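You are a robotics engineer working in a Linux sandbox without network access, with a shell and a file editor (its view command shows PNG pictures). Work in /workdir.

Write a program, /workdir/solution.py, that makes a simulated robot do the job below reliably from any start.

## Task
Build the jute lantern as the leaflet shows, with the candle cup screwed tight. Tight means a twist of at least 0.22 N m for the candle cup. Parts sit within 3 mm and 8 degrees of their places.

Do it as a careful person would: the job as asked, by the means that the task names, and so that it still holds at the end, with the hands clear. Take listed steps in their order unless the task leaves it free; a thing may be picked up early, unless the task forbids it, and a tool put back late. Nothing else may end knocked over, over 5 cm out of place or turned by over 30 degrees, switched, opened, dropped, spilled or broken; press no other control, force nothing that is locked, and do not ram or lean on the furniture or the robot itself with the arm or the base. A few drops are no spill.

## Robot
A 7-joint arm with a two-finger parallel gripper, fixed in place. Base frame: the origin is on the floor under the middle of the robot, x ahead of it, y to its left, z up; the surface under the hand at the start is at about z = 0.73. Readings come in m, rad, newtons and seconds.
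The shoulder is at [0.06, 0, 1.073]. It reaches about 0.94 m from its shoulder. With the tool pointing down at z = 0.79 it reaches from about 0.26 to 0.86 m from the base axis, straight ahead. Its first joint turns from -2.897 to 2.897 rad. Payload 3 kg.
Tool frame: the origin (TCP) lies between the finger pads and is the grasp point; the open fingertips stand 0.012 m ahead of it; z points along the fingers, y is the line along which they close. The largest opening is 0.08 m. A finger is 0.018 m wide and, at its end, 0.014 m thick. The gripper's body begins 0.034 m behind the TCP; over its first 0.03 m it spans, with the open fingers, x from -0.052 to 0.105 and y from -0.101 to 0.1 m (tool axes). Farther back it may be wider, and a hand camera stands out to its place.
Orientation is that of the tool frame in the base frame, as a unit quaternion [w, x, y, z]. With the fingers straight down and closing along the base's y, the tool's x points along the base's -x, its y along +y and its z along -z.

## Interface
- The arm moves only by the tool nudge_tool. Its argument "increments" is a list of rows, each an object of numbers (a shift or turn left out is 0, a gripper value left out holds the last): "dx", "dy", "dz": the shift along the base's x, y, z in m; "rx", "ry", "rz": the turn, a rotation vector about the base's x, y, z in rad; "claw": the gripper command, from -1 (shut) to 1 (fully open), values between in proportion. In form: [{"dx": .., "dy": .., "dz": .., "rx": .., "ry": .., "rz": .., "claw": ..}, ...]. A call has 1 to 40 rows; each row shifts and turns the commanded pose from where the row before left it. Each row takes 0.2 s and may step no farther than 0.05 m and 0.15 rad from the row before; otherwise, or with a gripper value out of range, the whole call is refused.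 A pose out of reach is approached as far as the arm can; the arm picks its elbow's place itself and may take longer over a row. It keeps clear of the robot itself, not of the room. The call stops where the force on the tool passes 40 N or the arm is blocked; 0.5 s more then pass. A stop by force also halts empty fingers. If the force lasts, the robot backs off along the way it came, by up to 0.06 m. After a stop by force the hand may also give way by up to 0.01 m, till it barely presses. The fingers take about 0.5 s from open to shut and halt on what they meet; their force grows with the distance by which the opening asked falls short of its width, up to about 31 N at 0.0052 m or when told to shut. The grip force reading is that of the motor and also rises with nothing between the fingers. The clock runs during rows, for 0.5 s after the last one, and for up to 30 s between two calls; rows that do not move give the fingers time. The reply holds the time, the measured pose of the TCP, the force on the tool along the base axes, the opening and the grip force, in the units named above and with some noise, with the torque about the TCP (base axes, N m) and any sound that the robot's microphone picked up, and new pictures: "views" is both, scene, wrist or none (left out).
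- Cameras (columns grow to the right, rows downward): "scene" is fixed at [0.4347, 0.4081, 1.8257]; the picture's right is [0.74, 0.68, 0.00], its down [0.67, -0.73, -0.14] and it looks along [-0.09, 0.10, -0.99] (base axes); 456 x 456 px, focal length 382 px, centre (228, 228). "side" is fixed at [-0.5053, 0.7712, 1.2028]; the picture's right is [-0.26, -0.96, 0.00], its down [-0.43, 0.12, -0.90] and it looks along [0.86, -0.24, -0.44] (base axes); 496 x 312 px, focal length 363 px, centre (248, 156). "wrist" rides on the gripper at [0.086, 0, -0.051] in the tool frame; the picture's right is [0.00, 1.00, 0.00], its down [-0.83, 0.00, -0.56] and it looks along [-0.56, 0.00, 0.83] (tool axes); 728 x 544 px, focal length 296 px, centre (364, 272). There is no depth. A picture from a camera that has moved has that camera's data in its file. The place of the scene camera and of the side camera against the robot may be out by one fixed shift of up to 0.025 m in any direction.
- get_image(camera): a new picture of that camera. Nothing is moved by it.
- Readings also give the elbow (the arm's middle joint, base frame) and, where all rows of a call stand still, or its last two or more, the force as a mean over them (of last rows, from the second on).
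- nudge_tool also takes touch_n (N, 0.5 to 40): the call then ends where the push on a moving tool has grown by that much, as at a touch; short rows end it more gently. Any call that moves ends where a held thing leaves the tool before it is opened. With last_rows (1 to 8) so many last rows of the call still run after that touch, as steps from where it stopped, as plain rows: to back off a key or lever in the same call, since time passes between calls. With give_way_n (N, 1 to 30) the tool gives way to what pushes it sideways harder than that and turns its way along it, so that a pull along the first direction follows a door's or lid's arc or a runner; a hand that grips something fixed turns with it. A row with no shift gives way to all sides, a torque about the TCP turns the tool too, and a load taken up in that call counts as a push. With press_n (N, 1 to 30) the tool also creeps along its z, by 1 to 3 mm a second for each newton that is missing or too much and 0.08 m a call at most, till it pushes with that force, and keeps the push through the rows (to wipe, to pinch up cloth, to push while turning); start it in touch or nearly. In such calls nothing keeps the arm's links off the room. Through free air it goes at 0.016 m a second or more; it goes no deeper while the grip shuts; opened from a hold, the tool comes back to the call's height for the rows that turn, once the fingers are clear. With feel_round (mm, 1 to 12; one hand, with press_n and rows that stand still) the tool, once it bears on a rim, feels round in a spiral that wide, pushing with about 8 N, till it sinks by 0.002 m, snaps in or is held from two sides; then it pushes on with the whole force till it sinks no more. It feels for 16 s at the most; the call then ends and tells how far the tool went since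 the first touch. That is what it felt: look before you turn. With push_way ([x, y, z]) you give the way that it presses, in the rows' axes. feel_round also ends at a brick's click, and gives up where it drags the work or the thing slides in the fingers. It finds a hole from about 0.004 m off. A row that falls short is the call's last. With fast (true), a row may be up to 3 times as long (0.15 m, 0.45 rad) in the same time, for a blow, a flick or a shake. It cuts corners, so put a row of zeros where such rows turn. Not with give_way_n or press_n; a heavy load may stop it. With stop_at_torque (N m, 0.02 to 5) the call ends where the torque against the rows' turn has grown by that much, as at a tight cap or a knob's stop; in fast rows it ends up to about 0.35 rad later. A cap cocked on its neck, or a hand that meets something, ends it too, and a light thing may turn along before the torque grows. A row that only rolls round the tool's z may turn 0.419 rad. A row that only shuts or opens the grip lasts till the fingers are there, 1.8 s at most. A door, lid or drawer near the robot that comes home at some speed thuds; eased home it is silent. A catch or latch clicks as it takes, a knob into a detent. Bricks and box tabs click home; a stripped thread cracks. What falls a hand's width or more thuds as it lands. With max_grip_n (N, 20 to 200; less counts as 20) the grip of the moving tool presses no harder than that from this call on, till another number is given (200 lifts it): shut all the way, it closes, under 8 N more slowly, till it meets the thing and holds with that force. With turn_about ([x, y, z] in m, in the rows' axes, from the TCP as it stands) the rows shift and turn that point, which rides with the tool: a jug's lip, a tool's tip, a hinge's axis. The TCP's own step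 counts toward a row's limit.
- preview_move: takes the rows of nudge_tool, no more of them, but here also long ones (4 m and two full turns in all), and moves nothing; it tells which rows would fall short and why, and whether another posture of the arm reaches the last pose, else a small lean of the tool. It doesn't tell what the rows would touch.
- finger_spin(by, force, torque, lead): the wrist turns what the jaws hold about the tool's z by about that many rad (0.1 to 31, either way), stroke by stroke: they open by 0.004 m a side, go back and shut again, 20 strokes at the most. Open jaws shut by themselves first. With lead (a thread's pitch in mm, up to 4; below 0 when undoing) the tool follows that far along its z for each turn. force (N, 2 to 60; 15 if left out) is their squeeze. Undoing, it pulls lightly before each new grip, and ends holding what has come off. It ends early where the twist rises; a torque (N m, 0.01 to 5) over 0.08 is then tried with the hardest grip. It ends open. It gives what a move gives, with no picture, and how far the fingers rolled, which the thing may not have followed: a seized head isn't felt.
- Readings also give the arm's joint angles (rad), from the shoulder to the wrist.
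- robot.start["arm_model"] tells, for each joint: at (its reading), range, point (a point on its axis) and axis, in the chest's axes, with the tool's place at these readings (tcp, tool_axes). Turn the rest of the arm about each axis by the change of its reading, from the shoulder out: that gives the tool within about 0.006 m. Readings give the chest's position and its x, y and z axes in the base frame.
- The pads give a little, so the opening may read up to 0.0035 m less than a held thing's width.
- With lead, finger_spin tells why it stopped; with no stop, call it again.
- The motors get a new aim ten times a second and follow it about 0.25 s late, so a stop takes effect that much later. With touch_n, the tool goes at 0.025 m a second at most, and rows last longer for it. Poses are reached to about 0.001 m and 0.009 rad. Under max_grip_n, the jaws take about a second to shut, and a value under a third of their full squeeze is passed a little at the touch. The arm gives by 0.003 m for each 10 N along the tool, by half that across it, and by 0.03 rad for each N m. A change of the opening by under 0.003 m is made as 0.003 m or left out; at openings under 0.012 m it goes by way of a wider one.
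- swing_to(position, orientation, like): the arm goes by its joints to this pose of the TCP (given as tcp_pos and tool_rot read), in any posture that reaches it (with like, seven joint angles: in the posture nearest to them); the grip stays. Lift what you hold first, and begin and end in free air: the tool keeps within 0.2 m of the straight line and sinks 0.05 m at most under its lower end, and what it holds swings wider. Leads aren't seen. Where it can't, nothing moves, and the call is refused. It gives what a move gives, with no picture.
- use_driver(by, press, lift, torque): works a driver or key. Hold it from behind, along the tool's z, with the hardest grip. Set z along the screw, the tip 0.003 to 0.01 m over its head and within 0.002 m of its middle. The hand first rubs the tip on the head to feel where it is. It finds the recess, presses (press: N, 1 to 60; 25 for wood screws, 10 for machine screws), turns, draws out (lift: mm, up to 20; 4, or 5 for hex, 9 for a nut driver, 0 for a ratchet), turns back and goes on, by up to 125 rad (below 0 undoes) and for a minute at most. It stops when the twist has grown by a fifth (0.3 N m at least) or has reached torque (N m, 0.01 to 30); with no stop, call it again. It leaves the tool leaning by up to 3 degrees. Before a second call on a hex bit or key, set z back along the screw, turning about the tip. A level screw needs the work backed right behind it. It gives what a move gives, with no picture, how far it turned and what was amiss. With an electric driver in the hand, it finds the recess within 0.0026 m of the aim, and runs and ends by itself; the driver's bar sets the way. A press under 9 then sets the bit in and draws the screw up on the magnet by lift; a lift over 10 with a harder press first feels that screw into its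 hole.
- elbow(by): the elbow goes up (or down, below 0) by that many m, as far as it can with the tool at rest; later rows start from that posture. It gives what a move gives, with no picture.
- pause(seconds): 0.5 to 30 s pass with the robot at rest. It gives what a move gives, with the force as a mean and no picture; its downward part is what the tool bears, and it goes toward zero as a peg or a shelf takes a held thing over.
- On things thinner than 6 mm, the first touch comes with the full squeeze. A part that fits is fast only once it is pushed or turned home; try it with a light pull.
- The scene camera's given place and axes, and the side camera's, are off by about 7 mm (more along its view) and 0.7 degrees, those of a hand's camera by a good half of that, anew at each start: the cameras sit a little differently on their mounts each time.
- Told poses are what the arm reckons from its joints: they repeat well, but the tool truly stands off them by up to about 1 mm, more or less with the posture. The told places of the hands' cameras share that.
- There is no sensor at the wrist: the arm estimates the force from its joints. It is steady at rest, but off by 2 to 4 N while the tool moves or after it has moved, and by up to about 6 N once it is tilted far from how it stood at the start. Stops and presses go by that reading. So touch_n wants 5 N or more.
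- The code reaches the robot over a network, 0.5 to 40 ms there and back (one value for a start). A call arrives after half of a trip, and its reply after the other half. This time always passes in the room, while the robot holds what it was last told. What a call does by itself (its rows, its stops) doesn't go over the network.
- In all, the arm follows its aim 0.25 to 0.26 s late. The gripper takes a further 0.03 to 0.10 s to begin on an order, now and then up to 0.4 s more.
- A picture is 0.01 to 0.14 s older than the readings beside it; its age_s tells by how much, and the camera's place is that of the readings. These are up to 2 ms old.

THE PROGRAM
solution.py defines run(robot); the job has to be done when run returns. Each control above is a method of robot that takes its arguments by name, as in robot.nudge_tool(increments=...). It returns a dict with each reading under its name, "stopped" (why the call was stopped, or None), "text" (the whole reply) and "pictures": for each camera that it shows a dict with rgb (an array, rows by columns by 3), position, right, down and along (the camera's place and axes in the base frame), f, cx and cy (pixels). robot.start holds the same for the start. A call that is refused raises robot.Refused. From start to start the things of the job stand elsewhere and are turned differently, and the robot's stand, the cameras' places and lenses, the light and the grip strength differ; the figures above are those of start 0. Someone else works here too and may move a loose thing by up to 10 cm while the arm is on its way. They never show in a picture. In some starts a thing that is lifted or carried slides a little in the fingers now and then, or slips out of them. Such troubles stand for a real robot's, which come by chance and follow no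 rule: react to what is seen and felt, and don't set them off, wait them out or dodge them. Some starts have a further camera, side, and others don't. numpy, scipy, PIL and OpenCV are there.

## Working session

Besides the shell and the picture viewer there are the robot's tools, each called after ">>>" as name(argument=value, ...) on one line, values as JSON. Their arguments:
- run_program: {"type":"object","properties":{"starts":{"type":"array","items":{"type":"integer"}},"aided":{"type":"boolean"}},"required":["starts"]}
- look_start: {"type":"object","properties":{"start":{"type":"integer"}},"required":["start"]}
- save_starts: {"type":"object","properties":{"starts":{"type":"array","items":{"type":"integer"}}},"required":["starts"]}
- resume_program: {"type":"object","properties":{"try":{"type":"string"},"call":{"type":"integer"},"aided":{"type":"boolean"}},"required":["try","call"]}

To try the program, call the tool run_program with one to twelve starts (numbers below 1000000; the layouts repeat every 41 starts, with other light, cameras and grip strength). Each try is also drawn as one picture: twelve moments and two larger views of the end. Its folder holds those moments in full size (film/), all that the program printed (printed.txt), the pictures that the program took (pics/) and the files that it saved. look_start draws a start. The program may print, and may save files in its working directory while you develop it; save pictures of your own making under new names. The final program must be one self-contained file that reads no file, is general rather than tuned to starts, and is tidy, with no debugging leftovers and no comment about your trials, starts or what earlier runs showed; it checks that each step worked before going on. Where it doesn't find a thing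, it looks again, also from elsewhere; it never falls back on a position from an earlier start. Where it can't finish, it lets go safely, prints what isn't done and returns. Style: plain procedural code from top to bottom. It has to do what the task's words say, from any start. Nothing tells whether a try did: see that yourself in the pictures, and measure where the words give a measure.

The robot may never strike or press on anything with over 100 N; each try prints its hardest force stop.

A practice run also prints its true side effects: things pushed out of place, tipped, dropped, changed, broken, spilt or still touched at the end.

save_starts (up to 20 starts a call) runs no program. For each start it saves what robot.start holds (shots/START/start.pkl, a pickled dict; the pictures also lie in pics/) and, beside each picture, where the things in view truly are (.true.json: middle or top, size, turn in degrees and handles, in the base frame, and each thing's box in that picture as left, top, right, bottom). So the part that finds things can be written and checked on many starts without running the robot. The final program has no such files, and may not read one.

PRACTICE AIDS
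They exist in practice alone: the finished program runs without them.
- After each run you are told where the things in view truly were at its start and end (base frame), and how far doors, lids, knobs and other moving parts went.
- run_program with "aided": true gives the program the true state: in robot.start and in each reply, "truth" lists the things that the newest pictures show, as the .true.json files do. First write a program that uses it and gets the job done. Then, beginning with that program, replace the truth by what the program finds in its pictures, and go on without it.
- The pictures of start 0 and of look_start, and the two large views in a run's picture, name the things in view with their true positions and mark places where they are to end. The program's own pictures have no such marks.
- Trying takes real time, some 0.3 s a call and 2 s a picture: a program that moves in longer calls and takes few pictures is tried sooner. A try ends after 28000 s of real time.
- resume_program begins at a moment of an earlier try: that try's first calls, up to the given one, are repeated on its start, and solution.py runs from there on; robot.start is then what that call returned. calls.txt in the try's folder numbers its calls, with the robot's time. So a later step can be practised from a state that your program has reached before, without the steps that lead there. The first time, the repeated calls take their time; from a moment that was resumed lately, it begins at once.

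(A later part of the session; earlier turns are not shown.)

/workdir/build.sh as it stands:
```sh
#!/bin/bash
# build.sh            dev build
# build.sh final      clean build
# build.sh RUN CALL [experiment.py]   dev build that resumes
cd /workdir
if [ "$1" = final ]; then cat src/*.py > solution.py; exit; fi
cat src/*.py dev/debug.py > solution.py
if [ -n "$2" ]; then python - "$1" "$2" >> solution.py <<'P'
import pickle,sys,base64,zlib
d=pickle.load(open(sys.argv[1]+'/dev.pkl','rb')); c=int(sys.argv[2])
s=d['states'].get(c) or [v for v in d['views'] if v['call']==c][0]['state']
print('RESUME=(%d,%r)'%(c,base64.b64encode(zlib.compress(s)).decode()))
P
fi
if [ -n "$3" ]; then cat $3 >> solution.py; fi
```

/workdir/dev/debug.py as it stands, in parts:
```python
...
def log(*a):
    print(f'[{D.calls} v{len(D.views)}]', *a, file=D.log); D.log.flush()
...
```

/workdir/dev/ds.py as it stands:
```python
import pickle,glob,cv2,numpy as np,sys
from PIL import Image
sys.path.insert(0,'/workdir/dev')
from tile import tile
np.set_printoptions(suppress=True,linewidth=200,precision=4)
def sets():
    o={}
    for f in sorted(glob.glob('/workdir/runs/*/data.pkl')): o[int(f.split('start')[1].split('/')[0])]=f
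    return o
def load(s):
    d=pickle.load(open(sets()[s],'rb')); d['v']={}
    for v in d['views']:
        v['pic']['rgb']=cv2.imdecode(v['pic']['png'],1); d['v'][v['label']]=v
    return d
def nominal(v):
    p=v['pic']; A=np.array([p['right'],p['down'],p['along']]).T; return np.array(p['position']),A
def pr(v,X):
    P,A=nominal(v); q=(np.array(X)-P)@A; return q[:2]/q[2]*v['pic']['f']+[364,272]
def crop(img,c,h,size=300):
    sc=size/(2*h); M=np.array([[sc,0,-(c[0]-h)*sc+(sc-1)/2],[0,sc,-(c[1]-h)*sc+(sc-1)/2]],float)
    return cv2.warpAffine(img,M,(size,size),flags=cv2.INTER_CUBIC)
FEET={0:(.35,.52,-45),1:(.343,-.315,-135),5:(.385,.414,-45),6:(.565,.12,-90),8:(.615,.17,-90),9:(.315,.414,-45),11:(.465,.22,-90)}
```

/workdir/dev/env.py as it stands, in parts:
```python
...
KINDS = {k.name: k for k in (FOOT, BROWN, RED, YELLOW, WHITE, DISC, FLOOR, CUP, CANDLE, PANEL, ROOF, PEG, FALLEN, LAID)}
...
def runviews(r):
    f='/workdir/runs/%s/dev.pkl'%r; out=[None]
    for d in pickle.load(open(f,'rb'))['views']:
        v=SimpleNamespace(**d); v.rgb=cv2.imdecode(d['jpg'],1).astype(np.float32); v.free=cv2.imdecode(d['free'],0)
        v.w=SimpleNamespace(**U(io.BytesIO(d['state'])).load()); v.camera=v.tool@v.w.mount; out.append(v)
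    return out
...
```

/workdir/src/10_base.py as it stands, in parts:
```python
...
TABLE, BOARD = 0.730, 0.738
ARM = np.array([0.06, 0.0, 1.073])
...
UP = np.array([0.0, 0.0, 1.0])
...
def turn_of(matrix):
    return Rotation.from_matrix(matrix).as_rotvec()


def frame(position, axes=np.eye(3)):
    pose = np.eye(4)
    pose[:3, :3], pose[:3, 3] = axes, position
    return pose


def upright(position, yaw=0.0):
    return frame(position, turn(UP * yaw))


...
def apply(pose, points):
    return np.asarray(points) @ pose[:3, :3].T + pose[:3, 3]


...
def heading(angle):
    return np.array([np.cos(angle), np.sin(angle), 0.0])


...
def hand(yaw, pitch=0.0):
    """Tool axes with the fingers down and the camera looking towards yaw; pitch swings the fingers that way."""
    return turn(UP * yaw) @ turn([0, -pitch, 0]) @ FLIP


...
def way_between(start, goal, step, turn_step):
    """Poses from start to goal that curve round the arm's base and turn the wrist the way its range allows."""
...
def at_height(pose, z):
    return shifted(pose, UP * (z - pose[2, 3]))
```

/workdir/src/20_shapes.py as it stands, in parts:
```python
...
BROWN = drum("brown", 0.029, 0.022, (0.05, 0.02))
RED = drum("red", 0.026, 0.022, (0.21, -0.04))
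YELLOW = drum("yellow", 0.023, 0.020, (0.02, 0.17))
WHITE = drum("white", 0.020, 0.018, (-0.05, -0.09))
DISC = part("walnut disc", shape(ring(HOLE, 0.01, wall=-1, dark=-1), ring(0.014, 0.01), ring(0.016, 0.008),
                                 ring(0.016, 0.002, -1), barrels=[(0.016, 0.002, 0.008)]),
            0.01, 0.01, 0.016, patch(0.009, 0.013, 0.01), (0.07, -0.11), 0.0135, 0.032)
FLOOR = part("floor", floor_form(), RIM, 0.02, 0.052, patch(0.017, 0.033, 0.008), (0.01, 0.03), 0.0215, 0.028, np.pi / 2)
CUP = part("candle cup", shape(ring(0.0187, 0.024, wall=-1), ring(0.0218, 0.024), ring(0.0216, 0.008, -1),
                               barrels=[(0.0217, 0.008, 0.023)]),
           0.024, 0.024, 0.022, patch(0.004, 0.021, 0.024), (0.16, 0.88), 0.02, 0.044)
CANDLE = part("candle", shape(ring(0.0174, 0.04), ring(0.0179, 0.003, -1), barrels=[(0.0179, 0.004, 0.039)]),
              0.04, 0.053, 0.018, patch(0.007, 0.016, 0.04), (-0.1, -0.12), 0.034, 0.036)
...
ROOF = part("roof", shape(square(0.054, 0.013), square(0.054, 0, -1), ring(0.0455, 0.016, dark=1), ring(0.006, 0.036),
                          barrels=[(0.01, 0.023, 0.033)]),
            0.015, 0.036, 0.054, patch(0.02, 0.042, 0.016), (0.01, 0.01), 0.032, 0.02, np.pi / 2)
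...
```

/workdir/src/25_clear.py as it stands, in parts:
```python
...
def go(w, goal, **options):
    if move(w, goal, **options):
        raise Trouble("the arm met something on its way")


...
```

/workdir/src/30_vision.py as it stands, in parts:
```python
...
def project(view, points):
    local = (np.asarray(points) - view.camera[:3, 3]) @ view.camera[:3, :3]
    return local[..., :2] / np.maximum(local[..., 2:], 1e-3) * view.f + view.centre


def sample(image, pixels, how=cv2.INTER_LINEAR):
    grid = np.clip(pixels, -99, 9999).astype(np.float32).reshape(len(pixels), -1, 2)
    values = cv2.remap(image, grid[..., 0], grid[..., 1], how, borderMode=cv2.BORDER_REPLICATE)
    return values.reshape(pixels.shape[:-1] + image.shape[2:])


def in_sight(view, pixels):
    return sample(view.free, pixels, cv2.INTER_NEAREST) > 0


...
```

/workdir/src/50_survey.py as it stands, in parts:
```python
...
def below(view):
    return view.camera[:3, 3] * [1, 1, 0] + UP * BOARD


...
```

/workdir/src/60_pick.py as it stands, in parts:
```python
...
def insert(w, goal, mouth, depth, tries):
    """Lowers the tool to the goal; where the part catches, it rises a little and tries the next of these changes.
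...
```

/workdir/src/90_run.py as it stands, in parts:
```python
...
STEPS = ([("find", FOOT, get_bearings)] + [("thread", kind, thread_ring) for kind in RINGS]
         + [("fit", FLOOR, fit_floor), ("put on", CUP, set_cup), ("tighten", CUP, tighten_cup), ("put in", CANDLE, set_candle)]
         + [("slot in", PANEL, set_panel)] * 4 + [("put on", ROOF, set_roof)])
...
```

```bash
cd /workdir && grep -h finger_spin runs/04[3-8]_*/log.txt | cut -c1-190 | sed 's/\[ .*//' | head -60; grep -l "finger_spin" runs/0[0-3]*/log.txt | head -30 | xargs grep -h finger_spin | grep -v "'torque': 0.3" | cut -c1-190 | head -30
```

```text
[297 v75] finger_spin {'by': 6.3, 'force': 20, 'torque': 0.3, 'lead': 1.0} None [0.3509, 0.5191, 0.9061] 6.301 
[299 v75] finger_spin {'by': 6.3, 'force': 20, 'torque': 0.3, 'lead': 1.0} None [0.3508, 0.5194, 0.9062] 6.301 
[301 v75] finger_spin {'by': 6.3, 'force': 20, 'torque': 0.3, 'lead': 1.0} None [0.3512, 0.5192, 0.9059] 6.301 
[303 v75] finger_spin {'by': 6.3, 'force': 20, 'torque': 0.3, 'lead': 1.0} None [0.351, 0.5195, 0.9055] 6.301 
[305 v75] finger_spin {'by': 6.3, 'force': 20, 'torque': 0.3, 'lead': 1.0} the twist at the wrist rose to the torque asked for [0.3515, 0.5194, 0.9062] 1.868 
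[294 v75] finger_spin {'by': 6.3, 'force': 20, 'torque': 0.3, 'lead': 1.0} None [0.5647, 0.1198, 0.9062] 6.301 
[296 v75] finger_spin {'by': 6.3, 'force': 20, 'torque': 0.3, 'lead': 1.0} None [0.5641, 0.1193, 0.9066] 6.301 
[298 v75] finger_spin {'by': 6.3, 'force': 20, 'torque': 0.3, 'lead': 1.0} None [0.5644, 0.1198, 0.9061] 6.301 
[300 v75] finger_spin {'by': 6.3, 'force': 20, 'torque': 0.3, 'lead': 1.0} None [0.5645, 0.1196, 0.9068] 6.301 
[302 v75] finger_spin {'by': 6.3, 'force': 20, 'torque': 0.3, 'lead': 1.0} the twist at the wrist rose to the torque asked for [0.5646, 0.1201, 0.9068] 0.838 
[294 v75] finger_spin {'by': 6.3, 'force': 20, 'torque': 0.3, 'lead': 1.0} None [0.4216, 0.449, 0.9072] 6.301 
[296 v75] finger_spin {'by': 6.3, 'force': 20, 'torque': 0.3, 'lead': 1.0} None [0.4216, 0.4488, 0.9067] 6.301 
[298 v75] finger_spin {'by': 6.3, 'force': 20, 'torque': 0.3, 'lead': 1.0} None [0.4214, 0.4488, 0.9074] 6.301 
[300 v75] finger_spin {'by': 6.3, 'force': 20, 'torque': 0.3, 'lead': 1.0} None [0.4216, 0.4482, 0.9079] 6.301 
[302 v75] finger_spin {'by': 6.3, 'force': 20, 'torque': 0.3, 'lead': 1.0} the twist at the wrist rose to the torque asked for [0.4215, 0.448, 0.9078] 1.065 
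[517 v138] finger_spin {'by': 6.3, 'force': 20, 'torque': 0.3, 'lead': 1.0} None [0.4647, 0.1197, 0.907] 6.301 
[519 v138] finger_spin {'by': 6.3, 'force': 20, 'torque': 0.3, 'lead': 1.0} None [0.4646, 0.1194, 0.9063] 6.301 
[521 v138] finger_spin {'by': 6.3, 'force': 20, 'torque': 0.3, 'lead': 1.0} None [0.4647, 0.1195, 0.9066] 6.301 
[523 v138] finger_spin {'by': 6.3, 'force': 20, 'torque': 0.3, 'lead': 1.0} None [0.4649, 0.1197, 0.9073] 6.301 
[525 v138] finger_spin {'by': 6.3, 'force': 20, 'torque': 0.3, 'lead': 1.0} the twist at the wrist rose to the torque asked for [0.4645, 0.1196, 0.9078] 0.768 
[302 v75] finger_spin {'by': 6.3, 'force': 20, 'torque': 0.3, 'lead': 1.0} None [0.465, 0.0698, 0.9068] 6.301 [-0.96 -0.25  1.19  2.67  0.42  0.6   2.06]
[304 v75] finger_spin {'by': 6.3, 'force': 20, 'torque': 0.3, 'lead': 1.0} None [0.4646, 0.0697, 0.9057] 6.301 [-0.92 -0.22  1.14  2.67  0.37  0.6  -0.4 ]
[306 v75] finger_spin {'by': 6.3, 'force': 20, 'torque': 0.3, 'lead': 1.0} None [0.4647, 0.0689, 0.9066] 6.301 [-0.94 -0.24  1.17  2.67  0.4   0.6   2.08]
[308 v75] finger_spin {'by': 6.3, 'force': 20, 'torque': 0.3, 'lead': 1.0} None [0.4645, 0.0697, 0.9064] 6.301 [-0.92 -0.22  1.15  2.67  0.37  0.6  -0.39]
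[310 v75] finger_spin {'by': 6.3, 'force': 20, 'torque': 0.3, 'lead': 1.0} None [0.4633, 0.0701, 0.9071] 6.301 [-0.88 -0.23  1.11  2.68  0.38  0.59  2.06]
[312 v75] finger_spin {'by': 6.3, 'force': 20, 'torque': 0.3, 'lead': 1.0} the twist at the wrist rose to the torque asked for [0.4645, 0.079, 0.9098] 0.96 [-0.34 -0.12  0.55  2.67  0.15  0.
[302 v1] finger_spin {'by': 6.3, 'force': 20, 'torque': 0.3, 'lead': 1.0} None [0.4649, 0.0694, 0.9066] 6.301 [-0.94 -0.24  1.17  2.68  0.4   0.6   2.07]
[305 v2] finger_spin {'by': 6.3, 'force': 20, 'torque': 0.3, 'lead': 1.0} None [0.4649, 0.0699, 0.9057] 6.301 [-0.92 -0.22  1.14  2.67  0.39  0.6  -0.41]
[308 v3] finger_spin {'by': 6.3, 'force': 20, 'torque': 0.3, 'lead': 1.0} None [0.4647, 0.0694, 0.906] 6.301 [-0.95 -0.24  1.18  2.68  0.41  0.6   2.07]
[311 v4] finger_spin {'by': 6.3, 'force': 20, 'torque': 0.3, 'lead': 1.0} None [0.465, 0.0696, 0.9068] 6.301 [-0.92 -0.22  1.14  2.67  0.37  0.61 -0.41]
[314 v5] finger_spin {'by': 6.3, 'force': 20, 'torque': 0.3, 'lead': 1.0} the twist at the wrist rose to the torque asked for [0.4587, 0.0677, 0.9066] 4.398 [-0.57 -0.17  0.78  2.71  0.23  0
[302 v1] finger_spin {'by': 6.3, 'force': 20, 'torque': 0.2, 'lead': 1.0} None [0.4648, 0.0695, 0.9068] 6.301 [-0.95 -0.24  1.18  2.68  0.4   0.6   2.08]
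[305 v2] finger_spin {'by': 6.3, 'force': 20, 'torque': 0.2, 'lead': 1.0} None [0.4647, 0.0696, 0.9057] 6.301 [-0.92 -0.22  1.14  2.68  0.39  0.59 -0.42]
[308 v3] finger_spin {'by': 6.3, 'force': 20, 'torque': 0.2, 'lead': 1.0} None [0.4649, 0.0701, 0.9068] 6.301 [-0.94 -0.24  1.17  2.67  0.4   0.6   2.07]
[311 v4] finger_spin {'by': 6.3, 'force': 20, 'torque': 0.2, 'lead': 1.0} None [0.4649, 0.0698, 0.9056] 6.301 [-0.93 -0.22  1.15  2.67  0.39  0.6  -0.41]
[314 v5] finger_spin {'by': 6.3, 'force': 20, 'torque': 0.2, 'lead': 1.0} the twist at the wrist rose to the torque asked for [0.4651, 0.0701, 0.9073] 1.274 [-0.73 -0.17  0.94  2.68  0.26  0
[317 v6] finger_spin {'by': 0.6, 'force': 20, 'torque': 0.22, 'lead': 1.0} the twist at the wrist rose to the torque asked for [0.4645, 0.0696, 0.9077] 0.017 [-0.68 -0.16  0.89  2.68  0.24  
[320 v7] finger_spin {'by': 0.6, 'force': 20, 'torque': 0.25, 'lead': 1.0} the twist at the wrist rose to the torque asked for [0.4646, 0.0696, 0.9079] 0.017 [-0.64 -0.16  0.84  2.69  0.22  
[323 v8] finger_spin {'by': 0.6, 'force': 20, 'torque': 0.3, 'lead': 1.0} the twist at the wrist rose to the torque asked for [0.4646, 0.0699, 0.9077] 0.017 [-0.63 -0.16  0.83  2.69  0.21  0
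[326 v9] finger_spin {'by': 0.6, 'force': 20, 'torque': 0.35, 'lead': 1.0} the twist at the wrist rose to the torque asked for [0.4637, 0.0694, 0.9078] 0.017 [-0.63 -0.16  0.83  2.69  0.22  
[329 v10] finger_spin {'by': 0.6, 'force': 20, 'torque': 0.4, 'lead': 1.0} None [0.4639, 0.0695, 0.9087] 0.593 [-0.41 -0.13  0.6   2.69  0.14  0.57 -0.3 ]
[332 v11] finger_spin {'by': 0.6, 'force': 20, 'torque': 0.5, 'lead': 1.0} None [0.4635, 0.0691, 0.9084] 0.593 [-0.22 -0.12  0.41  2.69  0.09  0.56 -0.26]
[302 v1] finger_spin {'by': 6.3, 'force': 20, 'torque': 0.2, 'lead': 1.0} None [0.465, 0.0696, 0.9065] 6.301 [-0.95 -0.24  1.18  2.67  0.4   0.6   2.07]
[304 v1] finger_spin {'by': 6.3, 'force': 20, 'torque': 0.2, 'lead': 1.0} None [0.4651, 0.0696, 0.9062] 6.301 [-0.92 -0.22  1.14  2.67  0.39  0.59 -0.41]
[306 v1] finger_spin {'by': 6.3, 'force': 20, 'torque': 0.2, 'lead': 1.0} None [0.4649, 0.0696, 0.9075] 6.301 [-0.95 -0.25  1.18  2.67  0.41  0.6   2.07]
[308 v1] finger_spin {'by': 5.5, 'force': 20, 'torque': 0.2, 'lead': 1.0} None [0.4648, 0.0695, 0.9071] 5.498 [-1.21 -0.65  1.47  2.62  0.94  0.85  1.56]
[302 v1] finger_spin {'by': 6.3, 'force': 20, 'torque': 0.2, 'lead': 1.0} None [0.4648, 0.0691, 0.9072] 6.301 [-0.94 -0.24  1.17  2.67  0.4   0.6   2.07]
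[304 v1] finger_spin {'by': 6.3, 'force': 20, 'torque': 0.2, 'lead': 1.0} None [0.4647, 0.0695, 0.9054] 6.301 [-0.92 -0.22  1.14  2.67  0.39  0.59 -0.41]
[306 v1] finger_spin {'by': 6.3, 'force': 20, 'torque': 0.2, 'lead': 1.0} None [0.4649, 0.07, 0.9064] 6.301 [-0.96 -0.24  1.19  2.67  0.41  0.6   2.07]
[308 v1] finger_spin {'by': 6.3, 'force': 20, 'torque': 0.2, 'lead': 1.0} None [0.4651, 0.0694, 0.9067] 6.301 [-0.92 -0.22  1.14  2.67  0.37  0.61 -0.39]
[370 v0] finger_spin {'by': 1.2, 'force': 20, 'torque': 0.1, 'lead': 1.0} the twist at the wrist rose to the torque asked for [0.342, -0.3142, 0.9045] 0.367 [-0.44 -0.07 -0.41  2.65 -0.05  0
[373 v0] finger_spin {'by': 1.2, 'force': 20, 'torque': 0.2, 'lead': 1.0} the twist at the wrist rose to the torque asked for [0.3422, -0.3142, 0.9045] 0.035 [-0.42 -0.07 -0.42  2.65 -0.06  
[382 v0] finger_spin {'by': 1.2, 'force': 20, 'torque': 0.4, 'lead': 1.0} None [0.3415, -0.3132, 0.9048] 1.204 [-0.48 -0.08 -0.36  2.66 -0.05  0.56  0.44]
[385 v0] finger_spin {'by': 1.2, 'force': 20, 'torque': 0.45, 'lead': 1.0} the twist at the wrist rose to the torque asked for [0.3417, -0.312, 0.9042] 0.297 [-0.43 -0.08 -0.41  2.66 -0.06  
[388 v0] finger_spin {'by': 1.2, 'force': 20, 'torque': 0.5, 'lead': 1.0} None [0.3404, -0.3102, 0.9057] 1.204 [-0.48 -0.09 -0.36  2.66 -0.06  0.56  0.44]
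[391 v0] finger_spin {'by': 1.2, 'force': 20, 'torque': 0.6, 'lead': 1.0} None [0.3406, -0.3063, 0.9064] 1.204 [-0.49 -0.1  -0.35  2.67 -0.06  0.56  0.46]
```

```bash
cd /workdir && grep -n "" runs/043_start52/log.txt | sed -n 60,110p | cut -c1-230; sed -n 1,60p dev/env.py; grep -n "fingers rolled\|finger_spin" runs/049_start47/log.txt | cut -c150-400
```

```text
60:[284 v74] stuck_on_lantern 0 .
61:[284 v74] ===== 7 white drum
62:[296 v78] survey floor[316,-34]93 roof[333,-191]78 cup[455,29]79 candle[479,-102]83 white[420,477]76 panel[522,-132]84 panel[572,-129]73 panel[513,8]55 panel[564,10]54
63:[301 v80] examine white drum e=0.76 at [420.8, 477.1, 738.4] lean 0.0 err [-0.2, 0.1, 0.4] yaw -0.0 pitch 0 open 0.056 wrist 0.1 room 13.300000190734863
64:[307 v81] take e=0.52 bias [0.2, -0.6, 0.7] width 35.9 f 10.6 inhand [-0.8, 0.5, 17.0] j [ 0.8  0.6  0.1  2.  -0.2  0.5 -0.8]
65:[313 v83] check_grip e=0.49 n=1 slide [-0.4, -0.1, 0.2] twist [-0.   0.1  0. ] err [-0.3, 0.3, 0.6] yaw 0.0
66:[313 v83] locate e=0.64 top [464.6, 220.0, 886.6] moved [-0.6, 1.8, 0.6] yaw -0.0 lean [0.02 0.04]
67:[318 v83] insert calls 3 off [-0.0, 0.4, -0.4] F [-0.6, -0.8, 0.8]
68:[322 v84] is_seated True white drum views 1 like 0.69 e=0.76 off [-0.0, 0.1, -0.5] err [-0.4, 0.0, 0.6] yaw 0.0 t=656 real=769
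69:[322 v84] ===== 8 floor
70:[339 v92] locate e=0.48 top [464.7, 220.4, 885.9] moved [0.1, 0.4, -0.7] yaw -0.0 lean [-0.06  0.13]
71:[339 v92] measure_tenon yaw 87.9 true -90.0
72:[345 v94] examine floor e=0.86 at [316.1, -33.6, 738.7] lean 0.0 err [0.1, -0.6, 0.7] yaw 0.0 pitch 0 open 0.036 wrist 0.1 room 20.0
73:[350 v94] grip to 0.0 width 0.0 f 20.9 F [-0.6, 0.3, -0.3]
74:[351 v94] TROUBLE in take the fingers did not close on the floor last fit 0.86
75:[356 v95] find_lantern_again [463.9, 220.7, 730.0]
76:[356 v95] ===== 8 floor
77:[373 v103] locate e=0.47 top [464.6, 220.2, 886.2] moved [0.7, -0.5, 0.2] yaw 87.9 lean [-0.02  0.1 ]
78:[373 v103] measure_tenon yaw 90.9 true -90.0
79:[377 v103] swing_to  None [0.4988, -0.1404, 1.0812] None [-0.4  -0.1   0.17  2.13 -0.2   1.4  -0.6 ]
80:[388 v106] swing_to  None [0.4265, 0.5872, 1.0811] None [ 1.2   0.32 -0.16  1.7  -0.26  0.9  -2.2 ]
81:[390 v107] survey floor[316,-33]37 roof[333,-191]77 cup[455,30]83 candle[479,-101]78 panel[522,-132]82 panel[572,-129]69 panel[563,13]49 panel[513,8]44
82:[395 v109] examine floor e=0.92 at [316.4, -33.4, 738.7] lean 0.0 err [0.4, -0.4, 0.7] yaw 0.0 pitch 0 open 0.036 wrist 0.1 room 20.0
83:[400 v109] grip to 0.0 width 0.0 f 23.6 F [-0.4, -1.2, 0.1]
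84:[401 v109] TROUBLE in take the fingers did not close on the floor last fit 0.92
85:[406 v110] find_lantern_again [464.0, 220.7, 730.0]
86:[406 v110] ===== 8 floor
87:[423 v118] locate e=0.50 top [464.7, 220.3, 886.2] moved [0.7, -0.4, 0.2] yaw 90.9 lean [0.03 0.06]
88:[423 v118] measure_tenon yaw 89.6 true -90.0
89:[427 v118] swing_to  None [0.4985, -0.1408, 1.0798] None [-0.4  -0.11  0.17  2.14 -0.19  1.38 -0.61]
90:[438 v121] swing_to  None [0.4275, 0.5864, 1.081] None [ 1.2   0.32 -0.16  1.69 -0.26  0.92 -2.19]
91:[455 v126] swing_to  None [0.5185, -0.0702, 1.0812] None [-0.15 -0.41  0.02  2.58 -0.14  0.65 -2.78]
92:[466 v130] rummage floor 0.28@[326.4, -199.3, 737.1] lean 1 .
93:[466 v130] survey roof[315,-33]34 cup[455,29]81 candle[479,-102]77 panel[522,-132]81 panel[513,7]78 panel[572,-129]71 panel[563,12]70
94:[472 v132] TROUBLE in examine the floor does not look right from close by last fit 0.19
95:[472 v132] TROUBLE in take the floor does not look right from close by last fit 0.19
96:[478 v133] find_lantern_again [463.9, 220.7, 730.0]
97:[478 v133] ===== 8 floor
98:[495 v141] locate e=0.49 top [464.7, 220.3, 886.2] moved [0.9, -0.4, 0.2] yaw 89.6 lean [-0.   0.1]
99:[495 v141] measure_tenon yaw 86.5 true -90.0
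100:[508 v144] swing_to  None [0.4272, 0.5865, 1.0811] None [ 1.2   0.32 -0.16  1.7  -0.26  0.91 -2.19]
101:[525 v149] swing_to  None [0.5175, -0.0711, 1.0806] None [-0.15 -0.41  0.02  2.58 -0.14  0.65 -2.78]
102:[536 v153] rummage floor 0.34@[305.2, -35.3, 740.3] lean 3 .
103:[536 v153] survey roof[332,-191]74 cup[455,29]81 candle[479,-102]75 panel[522,-132]81 panel[572,-129]73 panel[322,-81]43 panel[362,-41]41
104:[542 v155] examine floor e=0.96 at [316.1, -33.6, 738.6] lean 0.0 err [0.1, -0.6, 0.6] yaw 0.1 pitch 29 open 0.036 wrist 1.6 room 3.5
105:[549 v155] grip to 0.0 width 0.0 f 23.4 F [0.6, -1.3, -0.8]
106:[550 v155] TROUBLE in take the fingers did not close on the floor last fit 0.96
107:[555 v156] find_lantern_again [464.1, 220.7, 730.0]
108:[555 v156] ===== 8 floor
109:[572 v164] locate e=0.47 top [464.5, 220.2, 886.3] moved [0.5, -0.5, 0.3] yaw 86.5 lean [0.03 0.06]
110:[572 v164] measure_tenon yaw 89.8 true -90.0
import glob,sys
sys.path.insert(0,'/workdir/dev')
from ds import *
for _f in sorted(glob.glob('/workdir/src/*.py')): exec(compile(open(_f).read(),_f,'exec'))
NOM=frame([0.0861,0,-0.0525],np.array([[0,1,0],[-0.8269,0,-0.5624],[-0.5624,0,0.8269]]).T)
_u,_,_vt=np.linalg.svd(NOM[:3,:3]); NOM[:3,:3]=_u@_vt
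def mk(v,mount=NOM): return make_view(SimpleNamespace(tool=v['tool'],width=v['width'],mount=mount,told_mount=NOM),v['pic'])
import os
MOUNTS=pickle.load(open('/workdir/dev/mounts.pkl','rb')) if os.path.exists('/workdir/dev/mounts.pkl') else {}
def kind(t):
    n=t['name']
    if 'drum' in n: return {58:'brown',52:'red',46:'yellow',40:'white'}[round(t['size'][0]*1000)] if round(t['size'][0]*1000) in(58,52,46,40) else 'drum?'
    for k in('disc','floor','cup','candle','panel','roof'):
        if k in n: return k
def partviews(kinds,starts=None):
    for s in starts or sorted(sets()):
        d=load(s)
        for k,t in enumerate(d['parts']):
            if kind(t) in kinds:
                V=[mk(d['v']['part%s%d'%(a,k)],MOUNTS[s]) for a in 'AB']
                if np.linalg.norm(V[1].tool[:2,3]-t['centre'][:2])<.005: yield s,t,V

def overlay(view,form,pose,size=400,h=None,c=None,show=True):
    pts,px,n,dark=outline(view,form,pose)
    if not len(px): return np.zeros((size,size,3),np.uint8)
    if c is None: c=(px.min(0)+px.max(0))/2
    if h is None: h=(px.max(0)-px.min(0)).max()/2*1.15+6
    img=view.rgb.copy(); img[view.free==0]*=0.75
    im=crop(np.clip(img*min(2.0,150/max(40,crop(img,c,h,20).mean())),0,255).astype(np.uint8),c,h,size); sc=size/(2*h)
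    off,cl=nearest_edges(view,form,px,n,dark,1)
    for p,o,k in zip(px,off,cl):
        q=(p-c+h)*sc+(sc-1)/2
        if show: cv2.circle(im,tuple((q*16).astype(int).tolist()),14,(0,255,0) if k>.3 and abs(o)<.7 else (255,0,0) if k>.3 else (0,100,255),-1,cv2.LINE_AA,4)
    return im

import io
KINDS = {k.name: k for k in (FOOT, BROWN, RED, YELLOW, WHITE, DISC, FLOOR, CUP, CANDLE, PANEL, ROOF, PEG, FALLEN, LAID)}
class U(pickle.Unpickler):
    def persistent_load(s, n): return KINDS[n]
def runviews(r):
    f='/workdir/runs/%s/dev.pkl'%r; out=[None]
    for d in pickle.load(open(f,'rb'))['views']:
        v=SimpleNamespace(**d); v.rgb=cv2.imdecode(d['jpg'],1).astype(np.float32); v.free=cv2.imdecode(d['free'],0)
        v.w=SimpleNamespace(**U(io.BytesIO(d['state'])).load()); v.camera=v.tool@v.w.mount; out.append(v)
    return out
def u8(a): return a.clip(0,255).astype(np.uint8)
def mm(v): return np.round(np.array(v) * 1000, 1).tolist()
er the stop); the commanded pose is now the measured one [0.5646, 0.1193, 0.9073] 5.585 [-0.03  0.17  0.26  2.33 -0.09  0.65 -1.43]
```

```bash
cd /workdir && sed -n 340,352p runs/043_start52/calls.txt | cut -c1-260; cat > dev/x.py <<'E'
def build(w):
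    side = -0.13
    go(w, frame(ARM*[1,1,0] + heading(side)*0.42 + UP*1.0, hand(side+0.8)))
    log(w.reply['joint angles'])
    n = 0
    for turn_by, pitch in [(t, 0) for t in (-0.8, 0, 0.8, 1.6, 2.4, 3.1)] + [(0, -0.2), (0, -0.35), (0, -0.5), (0.8, -0.35), (3.1, 0.2), (3.1, 0.35), (3.1, 0.5), (1.6, 0.35), (1.6, -0.35)]:
        out = []
        for r in (0.22, 0.24, 0.26, 0.28, 0.30, 0.32):
            goal = frame(ARM*[1,1,0] + heading(side)*r + UP*0.752, hand(side+turn_by, pitch))
            over = at_height(goal, 0.96)
            poses = way_between(w.tool, over, 0.04, 0.14) + way_between(over, goal, 0.03, 0.14)
            rows = [dict(zip(("dx", "dy", "dz", "rx", "ry", "rz"), np.r_[pose[:3, 3] - last[:3, 3], turn_of(pose[:3, :3] @ last[:3, :3].T)].tolist())) for last, pose in zip([w.tool] + poses, poses)]
            t = w.robot.r.preview_move(increments=rows)['text']
            log(turn_by, pitch, r, len(rows), t.replace('\n', ' ')[:600])
    w.done = len(STEPS)
E
./build.sh "" "" dev/x.py
```

```text
340 673.5 s nudge_tool
341 676.6 s nudge_tool
342 678.0 s nudge_tool
343 678.7 s nudge_tool
344 680.2 s nudge_tool
345 681.0 s nudge_tool
346 682.2 s nudge_tool
347 689.4 s nudge_tool
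348 697.9 s nudge_tool
349 700.5 s nudge_tool
350 701.8 s nudge_tool
351 703.1 s nudge_tool
352 704.4 s nudge_tool
```

>>> run_program(starts=[52])

```text
start 52: the program ran to its end; ended at 6 s after 93 calls; force stops 0; side effects: none; picture: runs/051_start52/film.png
truly, at the start (base frame, m): wound drum middle [0.425, 0.375, 0.749], turned 41.0 degrees; walnut disc middle [0.345, 0.625, 0.743], turned -17.0 degrees; wound drum middle [0.46, 0.635, 0.749], turned 126.0 degrees; walnut disc middle [0.33, 0.541, 0.743], turned 141.0 degrees; wound drum middle [0.61, 0.603, 0.745], turned 76.0 degrees; walnut disc middle [0.43, 0.54, 0.743], turned 130.0 degrees; wound drum middle [0.42, 0.477, 0.747], turned 67.0 degrees; slotted lantern floor middle [0.316, -0.033, 0.748], turned 97.0 degrees; battery candle middle [0.48, -0.102, 0.764], turned 61.0 degrees; wound shade panel middle [0.514, 0.007, 0.783], turned -87.0 degrees; wound shade panel middle [0.564, 0.01, 0.783], turned -87.0 degrees; wound shade panel middle [0.523, -0.132, 0.783], turned -87.0 degrees; wound shade panel middle [0.573, -0.129, 0.783], turned -87.0 degrees; lantern roof middle [0.333, -0.192, 0.756], turned 97.0 degrees; candle cup middle [0.456, 0.029, 0.75], turned -7.0 degrees; lantern foot middle [0.465, 0.22, 0.813], turned -90.0 degrees
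truly, at the end (base frame, m): wound drum middle [0.425, 0.375, 0.749], turned 41.0 degrees; walnut disc middle [0.345, 0.625, 0.743], turned -17.0 degrees; wound drum middle [0.46, 0.635, 0.749], turned 126.0 degrees; walnut disc middle [0.33, 0.541, 0.743], turned 141.0 degrees; wound drum middle [0.61, 0.603, 0.745], turned 76.0 degrees; walnut disc middle [0.43, 0.54, 0.743], turned 130.0 degrees; wound drum middle [0.42, 0.477, 0.747], turned 67.0 degrees; slotted lantern floor middle [0.316, -0.033, 0.748], turned 97.0 degrees; battery candle middle [0.48, -0.102, 0.764], turned 61.0 degrees; wound shade panel middle [0.514, 0.007, 0.783], turned -87.0 degrees; wound shade panel middle [0.564, 0.01, 0.783], turned -87.0 degrees; wound shade panel middle [0.523, -0.132, 0.783], turned -87.0 degrees; wound shade panel middle [0.573, -0.129, 0.783], turned -87.0 degrees; lantern roof middle [0.333, -0.192, 0.756], turned 97.0 degrees; candle cup middle [0.456, 0.029, 0.75], turned -7.0 degrees; shade board middle [0.434, -0.067, 0.739], turned -87.0 degrees
The lantern is built.
```

```bash
cd /workdir && head -3 runs/051_start52/log.txt | cut -c1-700; echo; python - <<'E'
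import re
for l in open('/workdir/runs/051_start52/log.txt').read().split('\n')[1:]:
    p=l.split(' ',6)
    if len(p)>6: print(p[2:6], p[6][:150] if p[4] in('0.22',) else p[6][:70])
E
```

```text
[1 v0] [0.068, -0.297, -0.199, 2.583, -0.075, 0.845, -0.744]
[1 v0] -0.8 0 0.22 19 would fall short: row 12, 13, 14, 15, 16, 17, 18, 19 (row 12: joint 2, 4 at its end (1 is at the shoulder); short by 0.014 m and 0.105 rad; another posture of the arm reaches the last pose)
[1 v0] -0.8 0 0.24 19 would fall short: row 13, 14, 15, 16, 17, 18, 19 (row 13: joint 2, 4 at its end (1 is at the shoulder); short by 0.017 m and 0.0 rad; another posture of the arm reaches the last pose)

['-0.8', '0', '0.22', '19'] would fall short: row 12, 13, 14, 15, 16, 17, 18, 19 (row 12: joint 2, 4 at its end (1 is at the shoulder); short by 0.014 m and 0.105 rad; another po
['-0.8', '0', '0.24', '19'] would fall short: row 13, 14, 15, 16, 17, 18, 19 (row 13: joint 2, 4 a
['-0.8', '0', '0.26', '19'] every row is in reach
['-0.8', '0', '0.28', '19'] every row is in reach
['-0.8', '0', '0.3', '19'] every row is in reach
['-0.8', '0', '0.32', '19'] every row is in reach
['0', '0', '0.22', '13'] would fall short: row 6, 7, 8, 9, 10, 11, 12, 13 (row 6: the arm would meet the robot's body; short by 0.018 m and 0.07 rad; another posture of the ar
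['0', '0', '0.24', '13'] would fall short: row 7, 8, 9, 10, 11, 12 (row 7: joint 2, 4 at its en
['0', '0', '0.26', '13'] every row is in reach
['0', '0', '0.28', '13'] every row is in reach
['0', '0', '0.3', '13'] every row is in reach
['0', '0', '0.32', '13'] every row is in reach
['0.8', '0', '0.22', '13'] would fall short: row 6, 7, 8, 9, 10, 11, 12, 13 (row 6: the arm would meet the robot's body; short by 0.018 m and 0.0 rad; another posture of the arm
['0.8', '0', '0.24', '12'] would fall short: row 6, 7, 8, 9, 10, 11 (row 6: joint 2, 4 at its end
['0.8', '0', '0.26', '12'] every row is in reach
['0.8', '0', '0.28', '11'] every row is in reach
['0.8', '0', '0.3', '11'] every row is in reach
['0.8', '0', '0.32', '10'] every row is in reach
['1.6', '0', '0.22', '13'] would fall short: row 6, 7, 8, 9, 10, 11, 12, 13 (row 6: the arm would meet the robot's body; short by 0.018 m and 0.07 rad; another posture of the ar
['1.6', '0', '0.24', '13'] would fall short: row 7, 8, 9, 10, 11, 12 (row 7: joint 2, 4 at its en
['1.6', '0', '0.26', '13'] every row is in reach
['1.6', '0', '0.28', '13'] every row is in reach
['1.6', '0', '0.3', '13'] every row is in reach
['1.6', '0', '0.32', '13'] every row is in reach
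['2.4', '0', '0.22', '19'] would fall short: row 12, 13, 14, 15, 16, 17, 18, 19 (row 12: joint 4 at its end (1 is at the shoulder); short by 0.017 m and 0.14 rad; another postur
['2.4', '0', '0.24', '19'] would fall short: row 13, 14, 15, 16, 17, 18, 19 (row 13: joint 2, 4 a
['2.4', '0', '0.26', '19'] every row is in reach
['2.4', '0', '0.28', '19'] every row is in reach
['2.4', '0', '0.3', '19'] every row is in reach
['2.4', '0', '0.32', '19'] every row is in reach
['3.1', '0', '0.22', '24'] would fall short: row 16, 17, 18, 19, 20, 21, 22, 23, 24 (row 16: the arm would meet the robot's body; short by 0.009 m and 0.105 rad; another posture
['3.1', '0', '0.24', '24'] would fall short: row 17, 18, 19, 20, 21, 22, 23, 24 (row 17: the arm 
['3.1', '0', '0.26', '24'] would fall short: row 18, 19, 20, 21, 22, 23, 24 (row 18: the arm woul
['3.1', '0', '0.28', '24'] would fall short: row 21, 22, 23, 24 (row 21: the arm would meet the r
['3.1', '0', '0.3', '24'] every row is in reach
['3.1', '0', '0.32', '24'] every row is in reach
['0', '-0.2', '0.22', '15'] every row is in reach
['0', '-0.2', '0.24', '15'] every row is in reach
['0', '-0.2', '0.26', '15'] every row is in reach
['0', '-0.2', '0.28', '15'] every row is in reach
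['0', '-0.2', '0.3', '15'] every row is in reach
['0', '-0.2', '0.32', '15'] every row is in reach
['0', '-0.35', '0.22', '16'] every row is in reach
['0', '-0.35', '0.24', '16'] every row is in reach
['0', '-0.35', '0.26', '16'] every row is in reach
['0', '-0.35', '0.28', '16'] every row is in reach
['0', '-0.35', '0.3', '16'] every row is in reach
['0', '-0.35', '0.32', '16'] every row is in reach
['0', '-0.5', '0.22', '17'] every row is in reach
['0', '-0.5', '0.24', '17'] every row is in reach
['0', '-0.5', '0.26', '17'] every row is in reach
['0', '-0.5', '0.28', '17'] every row is in reach
['0', '-0.5', '0.3', '17'] every row is in reach
['0', '-0.5', '0.32', '17'] every row is in reach
['0.8', '-0.35', '0.22', '13'] every row is in reach
['0.8', '-0.35', '0.24', '12'] every row is in reach
['0.8', '-0.35', '0.26', '12'] every row is in reach
['0.8', '-0.35', '0.28', '11'] every row is in reach
['0.8', '-0.35', '0.3', '11'] every row is in reach
['0.8', '-0.35', '0.32', '10'] every row is in reach
['3.1', '0.2', '0.22', '25'] would fall short: row 20, 21, 22, 23, 24, 25 (row 20: the arm would meet the robot's body; short by 0.016 m and 0.0 rad; another posture of the arm re
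['3.1', '0.2', '0.24', '25'] every row is in reach
['3.1', '0.2', '0.26', '25'] every row is in reach
['3.1', '0.2', '0.28', '25'] every row is in reach
['3.1', '0.2', '0.3', '25'] every row is in reach
['3.1', '0.2', '0.32', '25'] every row is in reach
['3.1', '0.35', '0.22', '26'] every row is in reach
['3.1', '0.35', '0.24', '26'] every row is in reach
['3.1', '0.35', '0.26', '26'] every row is in reach
['3.1', '0.35', '0.28', '26'] every row is in reach
['3.1', '0.35', '0.3', '26'] every row is in reach
['3.1', '0.35', '0.32', '26'] every row is in reach
['3.1', '0.5', '0.22', '28'] every row is in reach
['3.1', '0.5', '0.24', '28'] every row is in reach
['3.1', '0.5', '0.26', '28'] every row is in reach
['3.1', '0.5', '0.28', '28'] every row is in reach
['3.1', '0.5', '0.3', '28'] every row is in reach
['3.1', '0.5', '0.32', '28'] every row is in reach
['1.6', '0.35', '0.22', '16'] would fall short: row 10, 11, 12, 13, 14, 15, 16 (row 10: joint 2, 4 at its end (1 is at the shoulder); short by 0.018 m and 0.0 rad; another posture 
['1.6', '0.35', '0.24', '16'] would fall short: row 12, 13 (row 12: joint 2, 4 at its end (1 is at t
['1.6', '0.35', '0.26', '16'] every row is in reach
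['1.6', '0.35', '0.28', '16'] every row is in reach
['1.6', '0.35', '0.3', '16'] every row is in reach
['1.6', '0.35', '0.32', '16'] every row is in reach
['1.6', '-0.35', '0.22', '16'] would fall short: row 9, 10, 11, 12, 13, 14, 15, 16 (row 9: the arm would meet the robot's body; short by 0.01 m and 0.035 rad; another posture of the
['1.6', '-0.35', '0.24', '16'] would fall short: row 10, 11, 12, 13, 14, 15, 16 (row 10: the arm woul
['1.6', '-0.35', '0.26', '16'] would fall short: row 12, 13, 14, 15, 16 (row 12: the arm would meet t
['1.6', '-0.35', '0.28', '16'] every row is in reach
['1.6', '-0.35', '0.3', '16'] every row is in reach
['1.6', '-0.35', '0.32', '16'] every row is in reach
```

```bash
cd /workdir && cat > dev/t_hue.py <<'E'
import sys; sys.path.insert(0,'/workdir/dev')
from env import *
K={58:BROWN,52:RED,46:YELLOW,40:WHITE}
def kof(t):
    n=t['name']
    if 'drum' in n: return K.get(round(t['size'][0]*1000))
    for k,v in (('disc',DISC),('floor',FLOOR),('cup',CUP),('candle',CANDLE),('roof',ROOF)):
        if k in n: return v
out=[]
for r in sorted(sum([glob.glob('/workdir/runs/%s*'%a) for a in sys.argv[1:]],[])):
    try: V=runviews(r.split('/')[-1])
    except Exception as e: continue
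    for i,v in enumerate(V[1:],1):
        if v.by not in('look_down','examine') or not hasattr(v.w,'hue'): continue
        for t in v.truth:
            k=kof(t)
            if k is None or t['centre'][2]>0.77: continue
            pose=upright(np.r_[t['centre'][:2],BOARD])
            if np.hypot(*(below(v)-pose[:3,3])[:2])>0.3 or v.by=='examine' and np.hypot(*(v.tool[:2,3]-pose[:2,3]))>0.08: continue
            px=project(v,apply(pose,k.paint)); s=in_sight(v,px)
            if s.mean()<0.9: continue
            c=sample(v.rgb,px)[s]
            out.append((r.split('/')[-1],i,v.by,k.name,c.mean(0),v.w.hue,(c>250).mean(0)))
pickle.dump(out,open('/workdir/dev/hues.pkl','wb')); print(len(out))
E
ls runs | cut -c1-3 | uniq -c | awk '$1>1{printf "%s:%s ",$2,$1}'; time python dev/t_hue.py 02 03 043
```

```text
019:12 026:4 027:4 030:6 031:8 032:6 033:6 043:6 4773
real	0m47.456s
user	0m42.610s
sys	0m2.449s
```

```bash
cd /workdir && cat > dev/t_hue2.py <<'E'
import sys; sys.path.insert(0,'/workdir/dev')
from env import *
H=pickle.load(open('/workdir/dev/hues.pkl','rb'))
def like(k,c,wh,mode):
    h=-np.diff(np.log(c+8)); e=wh+k.hue
    if mode: e=-np.diff(np.minimum(np.log(c[2]+8)+[e.sum(),e[1],0],np.log(263)))
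    return np.exp(-(np.linalg.norm(h-e)/(0.09+0.3*np.linalg.norm(k.hue)))**3)
for n,k in KINDS.items():
  for by in('look_down','examine'):
    L=[h for h in H if h[3]==n and h[2]==by]
    if not L: continue
    l0=np.array([like(k,h[4],h[5],0) for h in L]); l1=np.array([like(k,h[4],h[5],1) for h in L])
    hs=np.array([-np.diff(np.log(h[4]+8))-h[5] for h in L])
    print('%-12s %-9s n=%4d'%(n,by,len(L)),'hue',np.median(hs,0).round(2),'sd',hs.std(0).round(2),'like pct1,5,20',np.percentile(l0,[1,5,20]).round(2),np.percentile(l1,[1,5,20]).round(2),'maxR',np.percentile([h[4][0] for h in L],[5,50,95]).round(), 'sat %.2f'%np.mean([h[6][0]>.3 for h in L]))
for n in('white drum','candle'):
    L=[h for h in H if h[3]==n and h[2]=='look_down']
    for r in sorted(set(h[0] for h in L)):
        M=[h for h in L if h[0]==r]; k=KINDS[n]
        if r[:3] in('031','043','033','030'): print(n,r,np.mean([h[4] for h in M],0).round(),M[0][5].round(2),np.round([np.median([like(k,h[4],h[5],m) for h in M]) for m in(0,1)],2))
E
python dev/t_hue2.py
```

```text
brown drum   look_down n= 479 hue [0.04 0.01] sd [0.06 0.14] like pct1,5,20 [0.   0.   0.69] [0.   0.   0.69] maxR [ 97. 164. 205.] sat 0.00
brown drum   examine   n=  95 hue [0.07 0.05] sd [0.02 0.02] like pct1,5,20 [0.72 0.86 0.92] [0.72 0.86 0.92] maxR [108. 132. 172.] sat 0.00
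red drum     look_down n= 283 hue [ 0.13 -0.04] sd [0.03 0.02] like pct1,5,20 [0.44 0.63 0.73] [0.63 0.73 0.83] maxR [153. 207. 241.] sat 0.04
red drum     examine   n=  71 hue [ 0.24 -0.04] sd [0.03 0.02] like pct1,5,20 [0.82 0.92 0.97] [0.82 0.92 0.97] maxR [118. 148. 207.] sat 0.00
yellow drum  look_down n= 286 hue [0.01 0.14] sd [0.02 0.03] like pct1,5,20 [0.78 0.86 0.92] [0.73 0.84 0.92] maxR [163. 201. 246.] sat 0.06
yellow drum  examine   n= 106 hue [0.04 0.19] sd [0.02 0.03] like pct1,5,20 [0.64 0.84 0.94] [0.64 0.84 0.94] maxR [125. 158. 213.] sat 0.00
white drum   look_down n= 382 hue [-0.08 -0.12] sd [0.04 0.02] like pct1,5,20 [0.08 0.31 0.84] [0.83 0.9  0.94] maxR [167. 225. 254.] sat 0.25
white drum   examine   n= 117 hue [-0.04 -0.08] sd [0.02 0.02] like pct1,5,20 [0.85 0.91 0.96] [0.85 0.92 0.96] maxR [134. 172. 215.] sat 0.01
walnut disc  look_down n= 978 hue [ 0.07 -0.11] sd [0.06 0.06] like pct1,5,20 [0.12 0.27 0.5 ] [0.12 0.27 0.5 ] maxR [ 88. 125. 167.] sat 0.00
walnut disc  examine   n= 251 hue [ 0.12 -0.06] sd [0.04 0.03] like pct1,5,20 [0.35 0.4  0.62] [0.35 0.4  0.62] maxR [ 63.  80. 117.] sat 0.00
floor        look_down n= 298 hue [0.01 0.02] sd [0.02 0.02] like pct1,5,20 [0.67 0.84 0.92] [0.67 0.84 0.92] maxR [104. 149. 200.] sat 0.00
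floor        examine   n=  71 hue [0.01 0.02] sd [0.02 0.02] like pct1,5,20 [0.73 0.86 0.94] [0.73 0.86 0.94] maxR [ 99. 116. 166.] sat 0.00
candle cup   look_down n= 337 hue [0.16 0.84] sd [0.05 0.13] like pct1,5,20 [0.   0.74 0.93] [0.67 0.77 0.93] maxR [ 88. 114. 198.] sat 0.02
candle cup   examine   n=  82 hue [0.16 0.85] sd [0.06 0.14] like pct1,5,20 [0.18 0.42 0.89] [0.18 0.42 0.89] maxR [ 83. 117. 149.] sat 0.01
candle       look_down n= 381 hue [-0.1  -0.13] sd [0.02 0.03] like pct1,5,20 [0.45 0.83 0.97] [0.91 0.96 0.98] maxR [150. 193. 254.] sat 0.12
candle       examine   n=  81 hue [-0.1  -0.12] sd [0.02 0.02] like pct1,5,20 [0.91 0.94 0.98] [0.91 0.94 0.98] maxR [140. 159. 219.] sat 0.01
roof         look_down n= 426 hue [0.01 0.01] sd [0.02 0.02] like pct1,5,20 [0.76 0.84 0.89] [0.76 0.84 0.89] maxR [103. 142. 201.] sat 0.00
roof         examine   n=  49 hue [0.02 0.01] sd [0.02 0.02] like pct1,5,20 [0.86 0.91 0.96] [0.86 0.91 0.96] maxR [ 97. 112. 180.] sat 0.00
white drum 030_start0 [193. 167. 144.] [0.19 0.24] [0.99 0.99]
white drum 030_start10 [214. 194. 169.] [0.16 0.24] [0.98 0.98]
white drum 030_start4 [217. 202. 177.] [0.15 0.24] [0.97 0.97]
white drum 030_start6 [212. 193. 173.] [0.15 0.2 ] [0.99 0.99]
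white drum 030_start8 [227. 203. 176.] [0.19 0.25] [0.98 0.98]
white drum 030_start9 [236. 214. 191.] [0.16 0.21] [0.99 1.  ]
white drum 031_start11 [238. 221. 190.] [0.17 0.26] [0.89 0.96]
white drum 031_start12 [223. 202. 179.] [0.16 0.23] [0.96 0.96]
white drum 031_start13 [234. 216. 187.] [0.19 0.26] [0.83 0.93]
white drum 031_start14 [227. 201. 175.] [0.17 0.23] [1. 1.]
white drum 031_start15 [220. 199. 173.] [0.18 0.25] [0.89 0.94]
white drum 031_start16 [209. 185. 161.] [0.19 0.26] [0.95 0.95]
white drum 031_start17 [227. 219. 197.] [0.12 0.24] [0.89 0.98]
white drum 031_start18 [204. 184. 160.] [0.18 0.25] [0.94 0.94]
white drum 033_start1 [244. 233. 211.] [0.16 0.23] [0.77 0.9 ]
white drum 033_start12 [227. 208. 185.] [0.17 0.24] [0.94 0.94]
white drum 033_start15 [233. 214. 188.] [0.18 0.25] [0.82 0.95]
white drum 033_start2 [212. 171. 138.] [0.24 0.29] [1. 1.]
white drum 033_start5 [180. 156. 131.] [0.2  0.29] [0.95 0.95]
white drum 033_start8 [232. 210. 183.] [0.19 0.25] [0.92 0.96]
white drum 043_start41 [187. 168. 148.] [0.14 0.21] [1. 1.]
white drum 043_start47 [223. 195. 166.] [0.22 0.26] [0.94 0.98]
white drum 043_start52 [222. 203. 174.] [0.16 0.24] [0.99 0.99]
white drum 043_start54 [226. 206. 184.] [0.18 0.26] [0.83 0.83]
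white drum 043_start58 [254. 252. 237.] [0.17 0.24] [0.13 1.  ]
white drum 043_start60 [227. 201. 168.] [0.2  0.29] [0.95 0.95]
candle 030_start0 [205. 187. 166.] [0.19 0.24] [1. 1.]
candle 030_start10 [210. 199. 177.] [0.16 0.24] [0.96 0.98]
candle 030_start4 [163. 151. 128.] [0.15 0.24] [0.98 0.98]
candle 030_start6 [162. 150. 134.] [0.15 0.2 ] [0.98 0.98]
candle 030_start8 [163. 148. 130.] [0.19 0.25] [1. 1.]
candle 030_start9 [202. 190. 172.] [0.16 0.21] [1. 1.]
candle 031_start11 [163. 152. 130.] [0.17 0.26] [1. 1.]
candle 031_start12 [185. 174. 156.] [0.16 0.23] [1. 1.]
candle 031_start13 [224. 210. 185.] [0.19 0.26] [0.96 1.  ]
candle 031_start14 [232. 222. 202.] [0.17 0.23] [0.97 0.98]
candle 031_start15 [182. 166. 145.] [0.18 0.25] [1. 1.]
candle 031_start16 [228. 213. 188.] [0.19 0.26] [0.98 0.98]
candle 031_start17 [229. 225. 203.] [0.12 0.24] [1. 1.]
candle 031_start18 [195. 182. 162.] [0.18 0.25] [1. 1.]
candle 033_start1 [222. 213. 198.] [0.16 0.23] [0.99 1.  ]
candle 033_start12 [199. 187. 168.] [0.17 0.24] [1. 1.]
candle 033_start15 [175. 160. 140.] [0.18 0.25] [1. 1.]
candle 033_start2 [197. 171. 142.] [0.24 0.29] [0.94 0.99]
candle 033_start5 [147. 135. 116.] [0.2  0.29] [0.96 0.96]
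candle 033_start8 [163. 148. 129.] [0.19 0.25] [1. 1.]
candle 043_start41 [197. 189. 171.] [0.14 0.21] [1. 1.]
candle 043_start47 [168. 148. 127.] [0.22 0.26] [1. 1.]
candle 043_start52 [177. 164. 142.] [0.16 0.24] [0.98 0.98]
candle 043_start54 [224. 212. 192.] [0.18 0.26] [0.91 0.95]
candle 043_start58 [243. 235. 218.] [0.17 0.24] [0.98 1.  ]
candle 043_start60 [214. 197. 169.] [0.2  0.29] [0.97 0.97]
```

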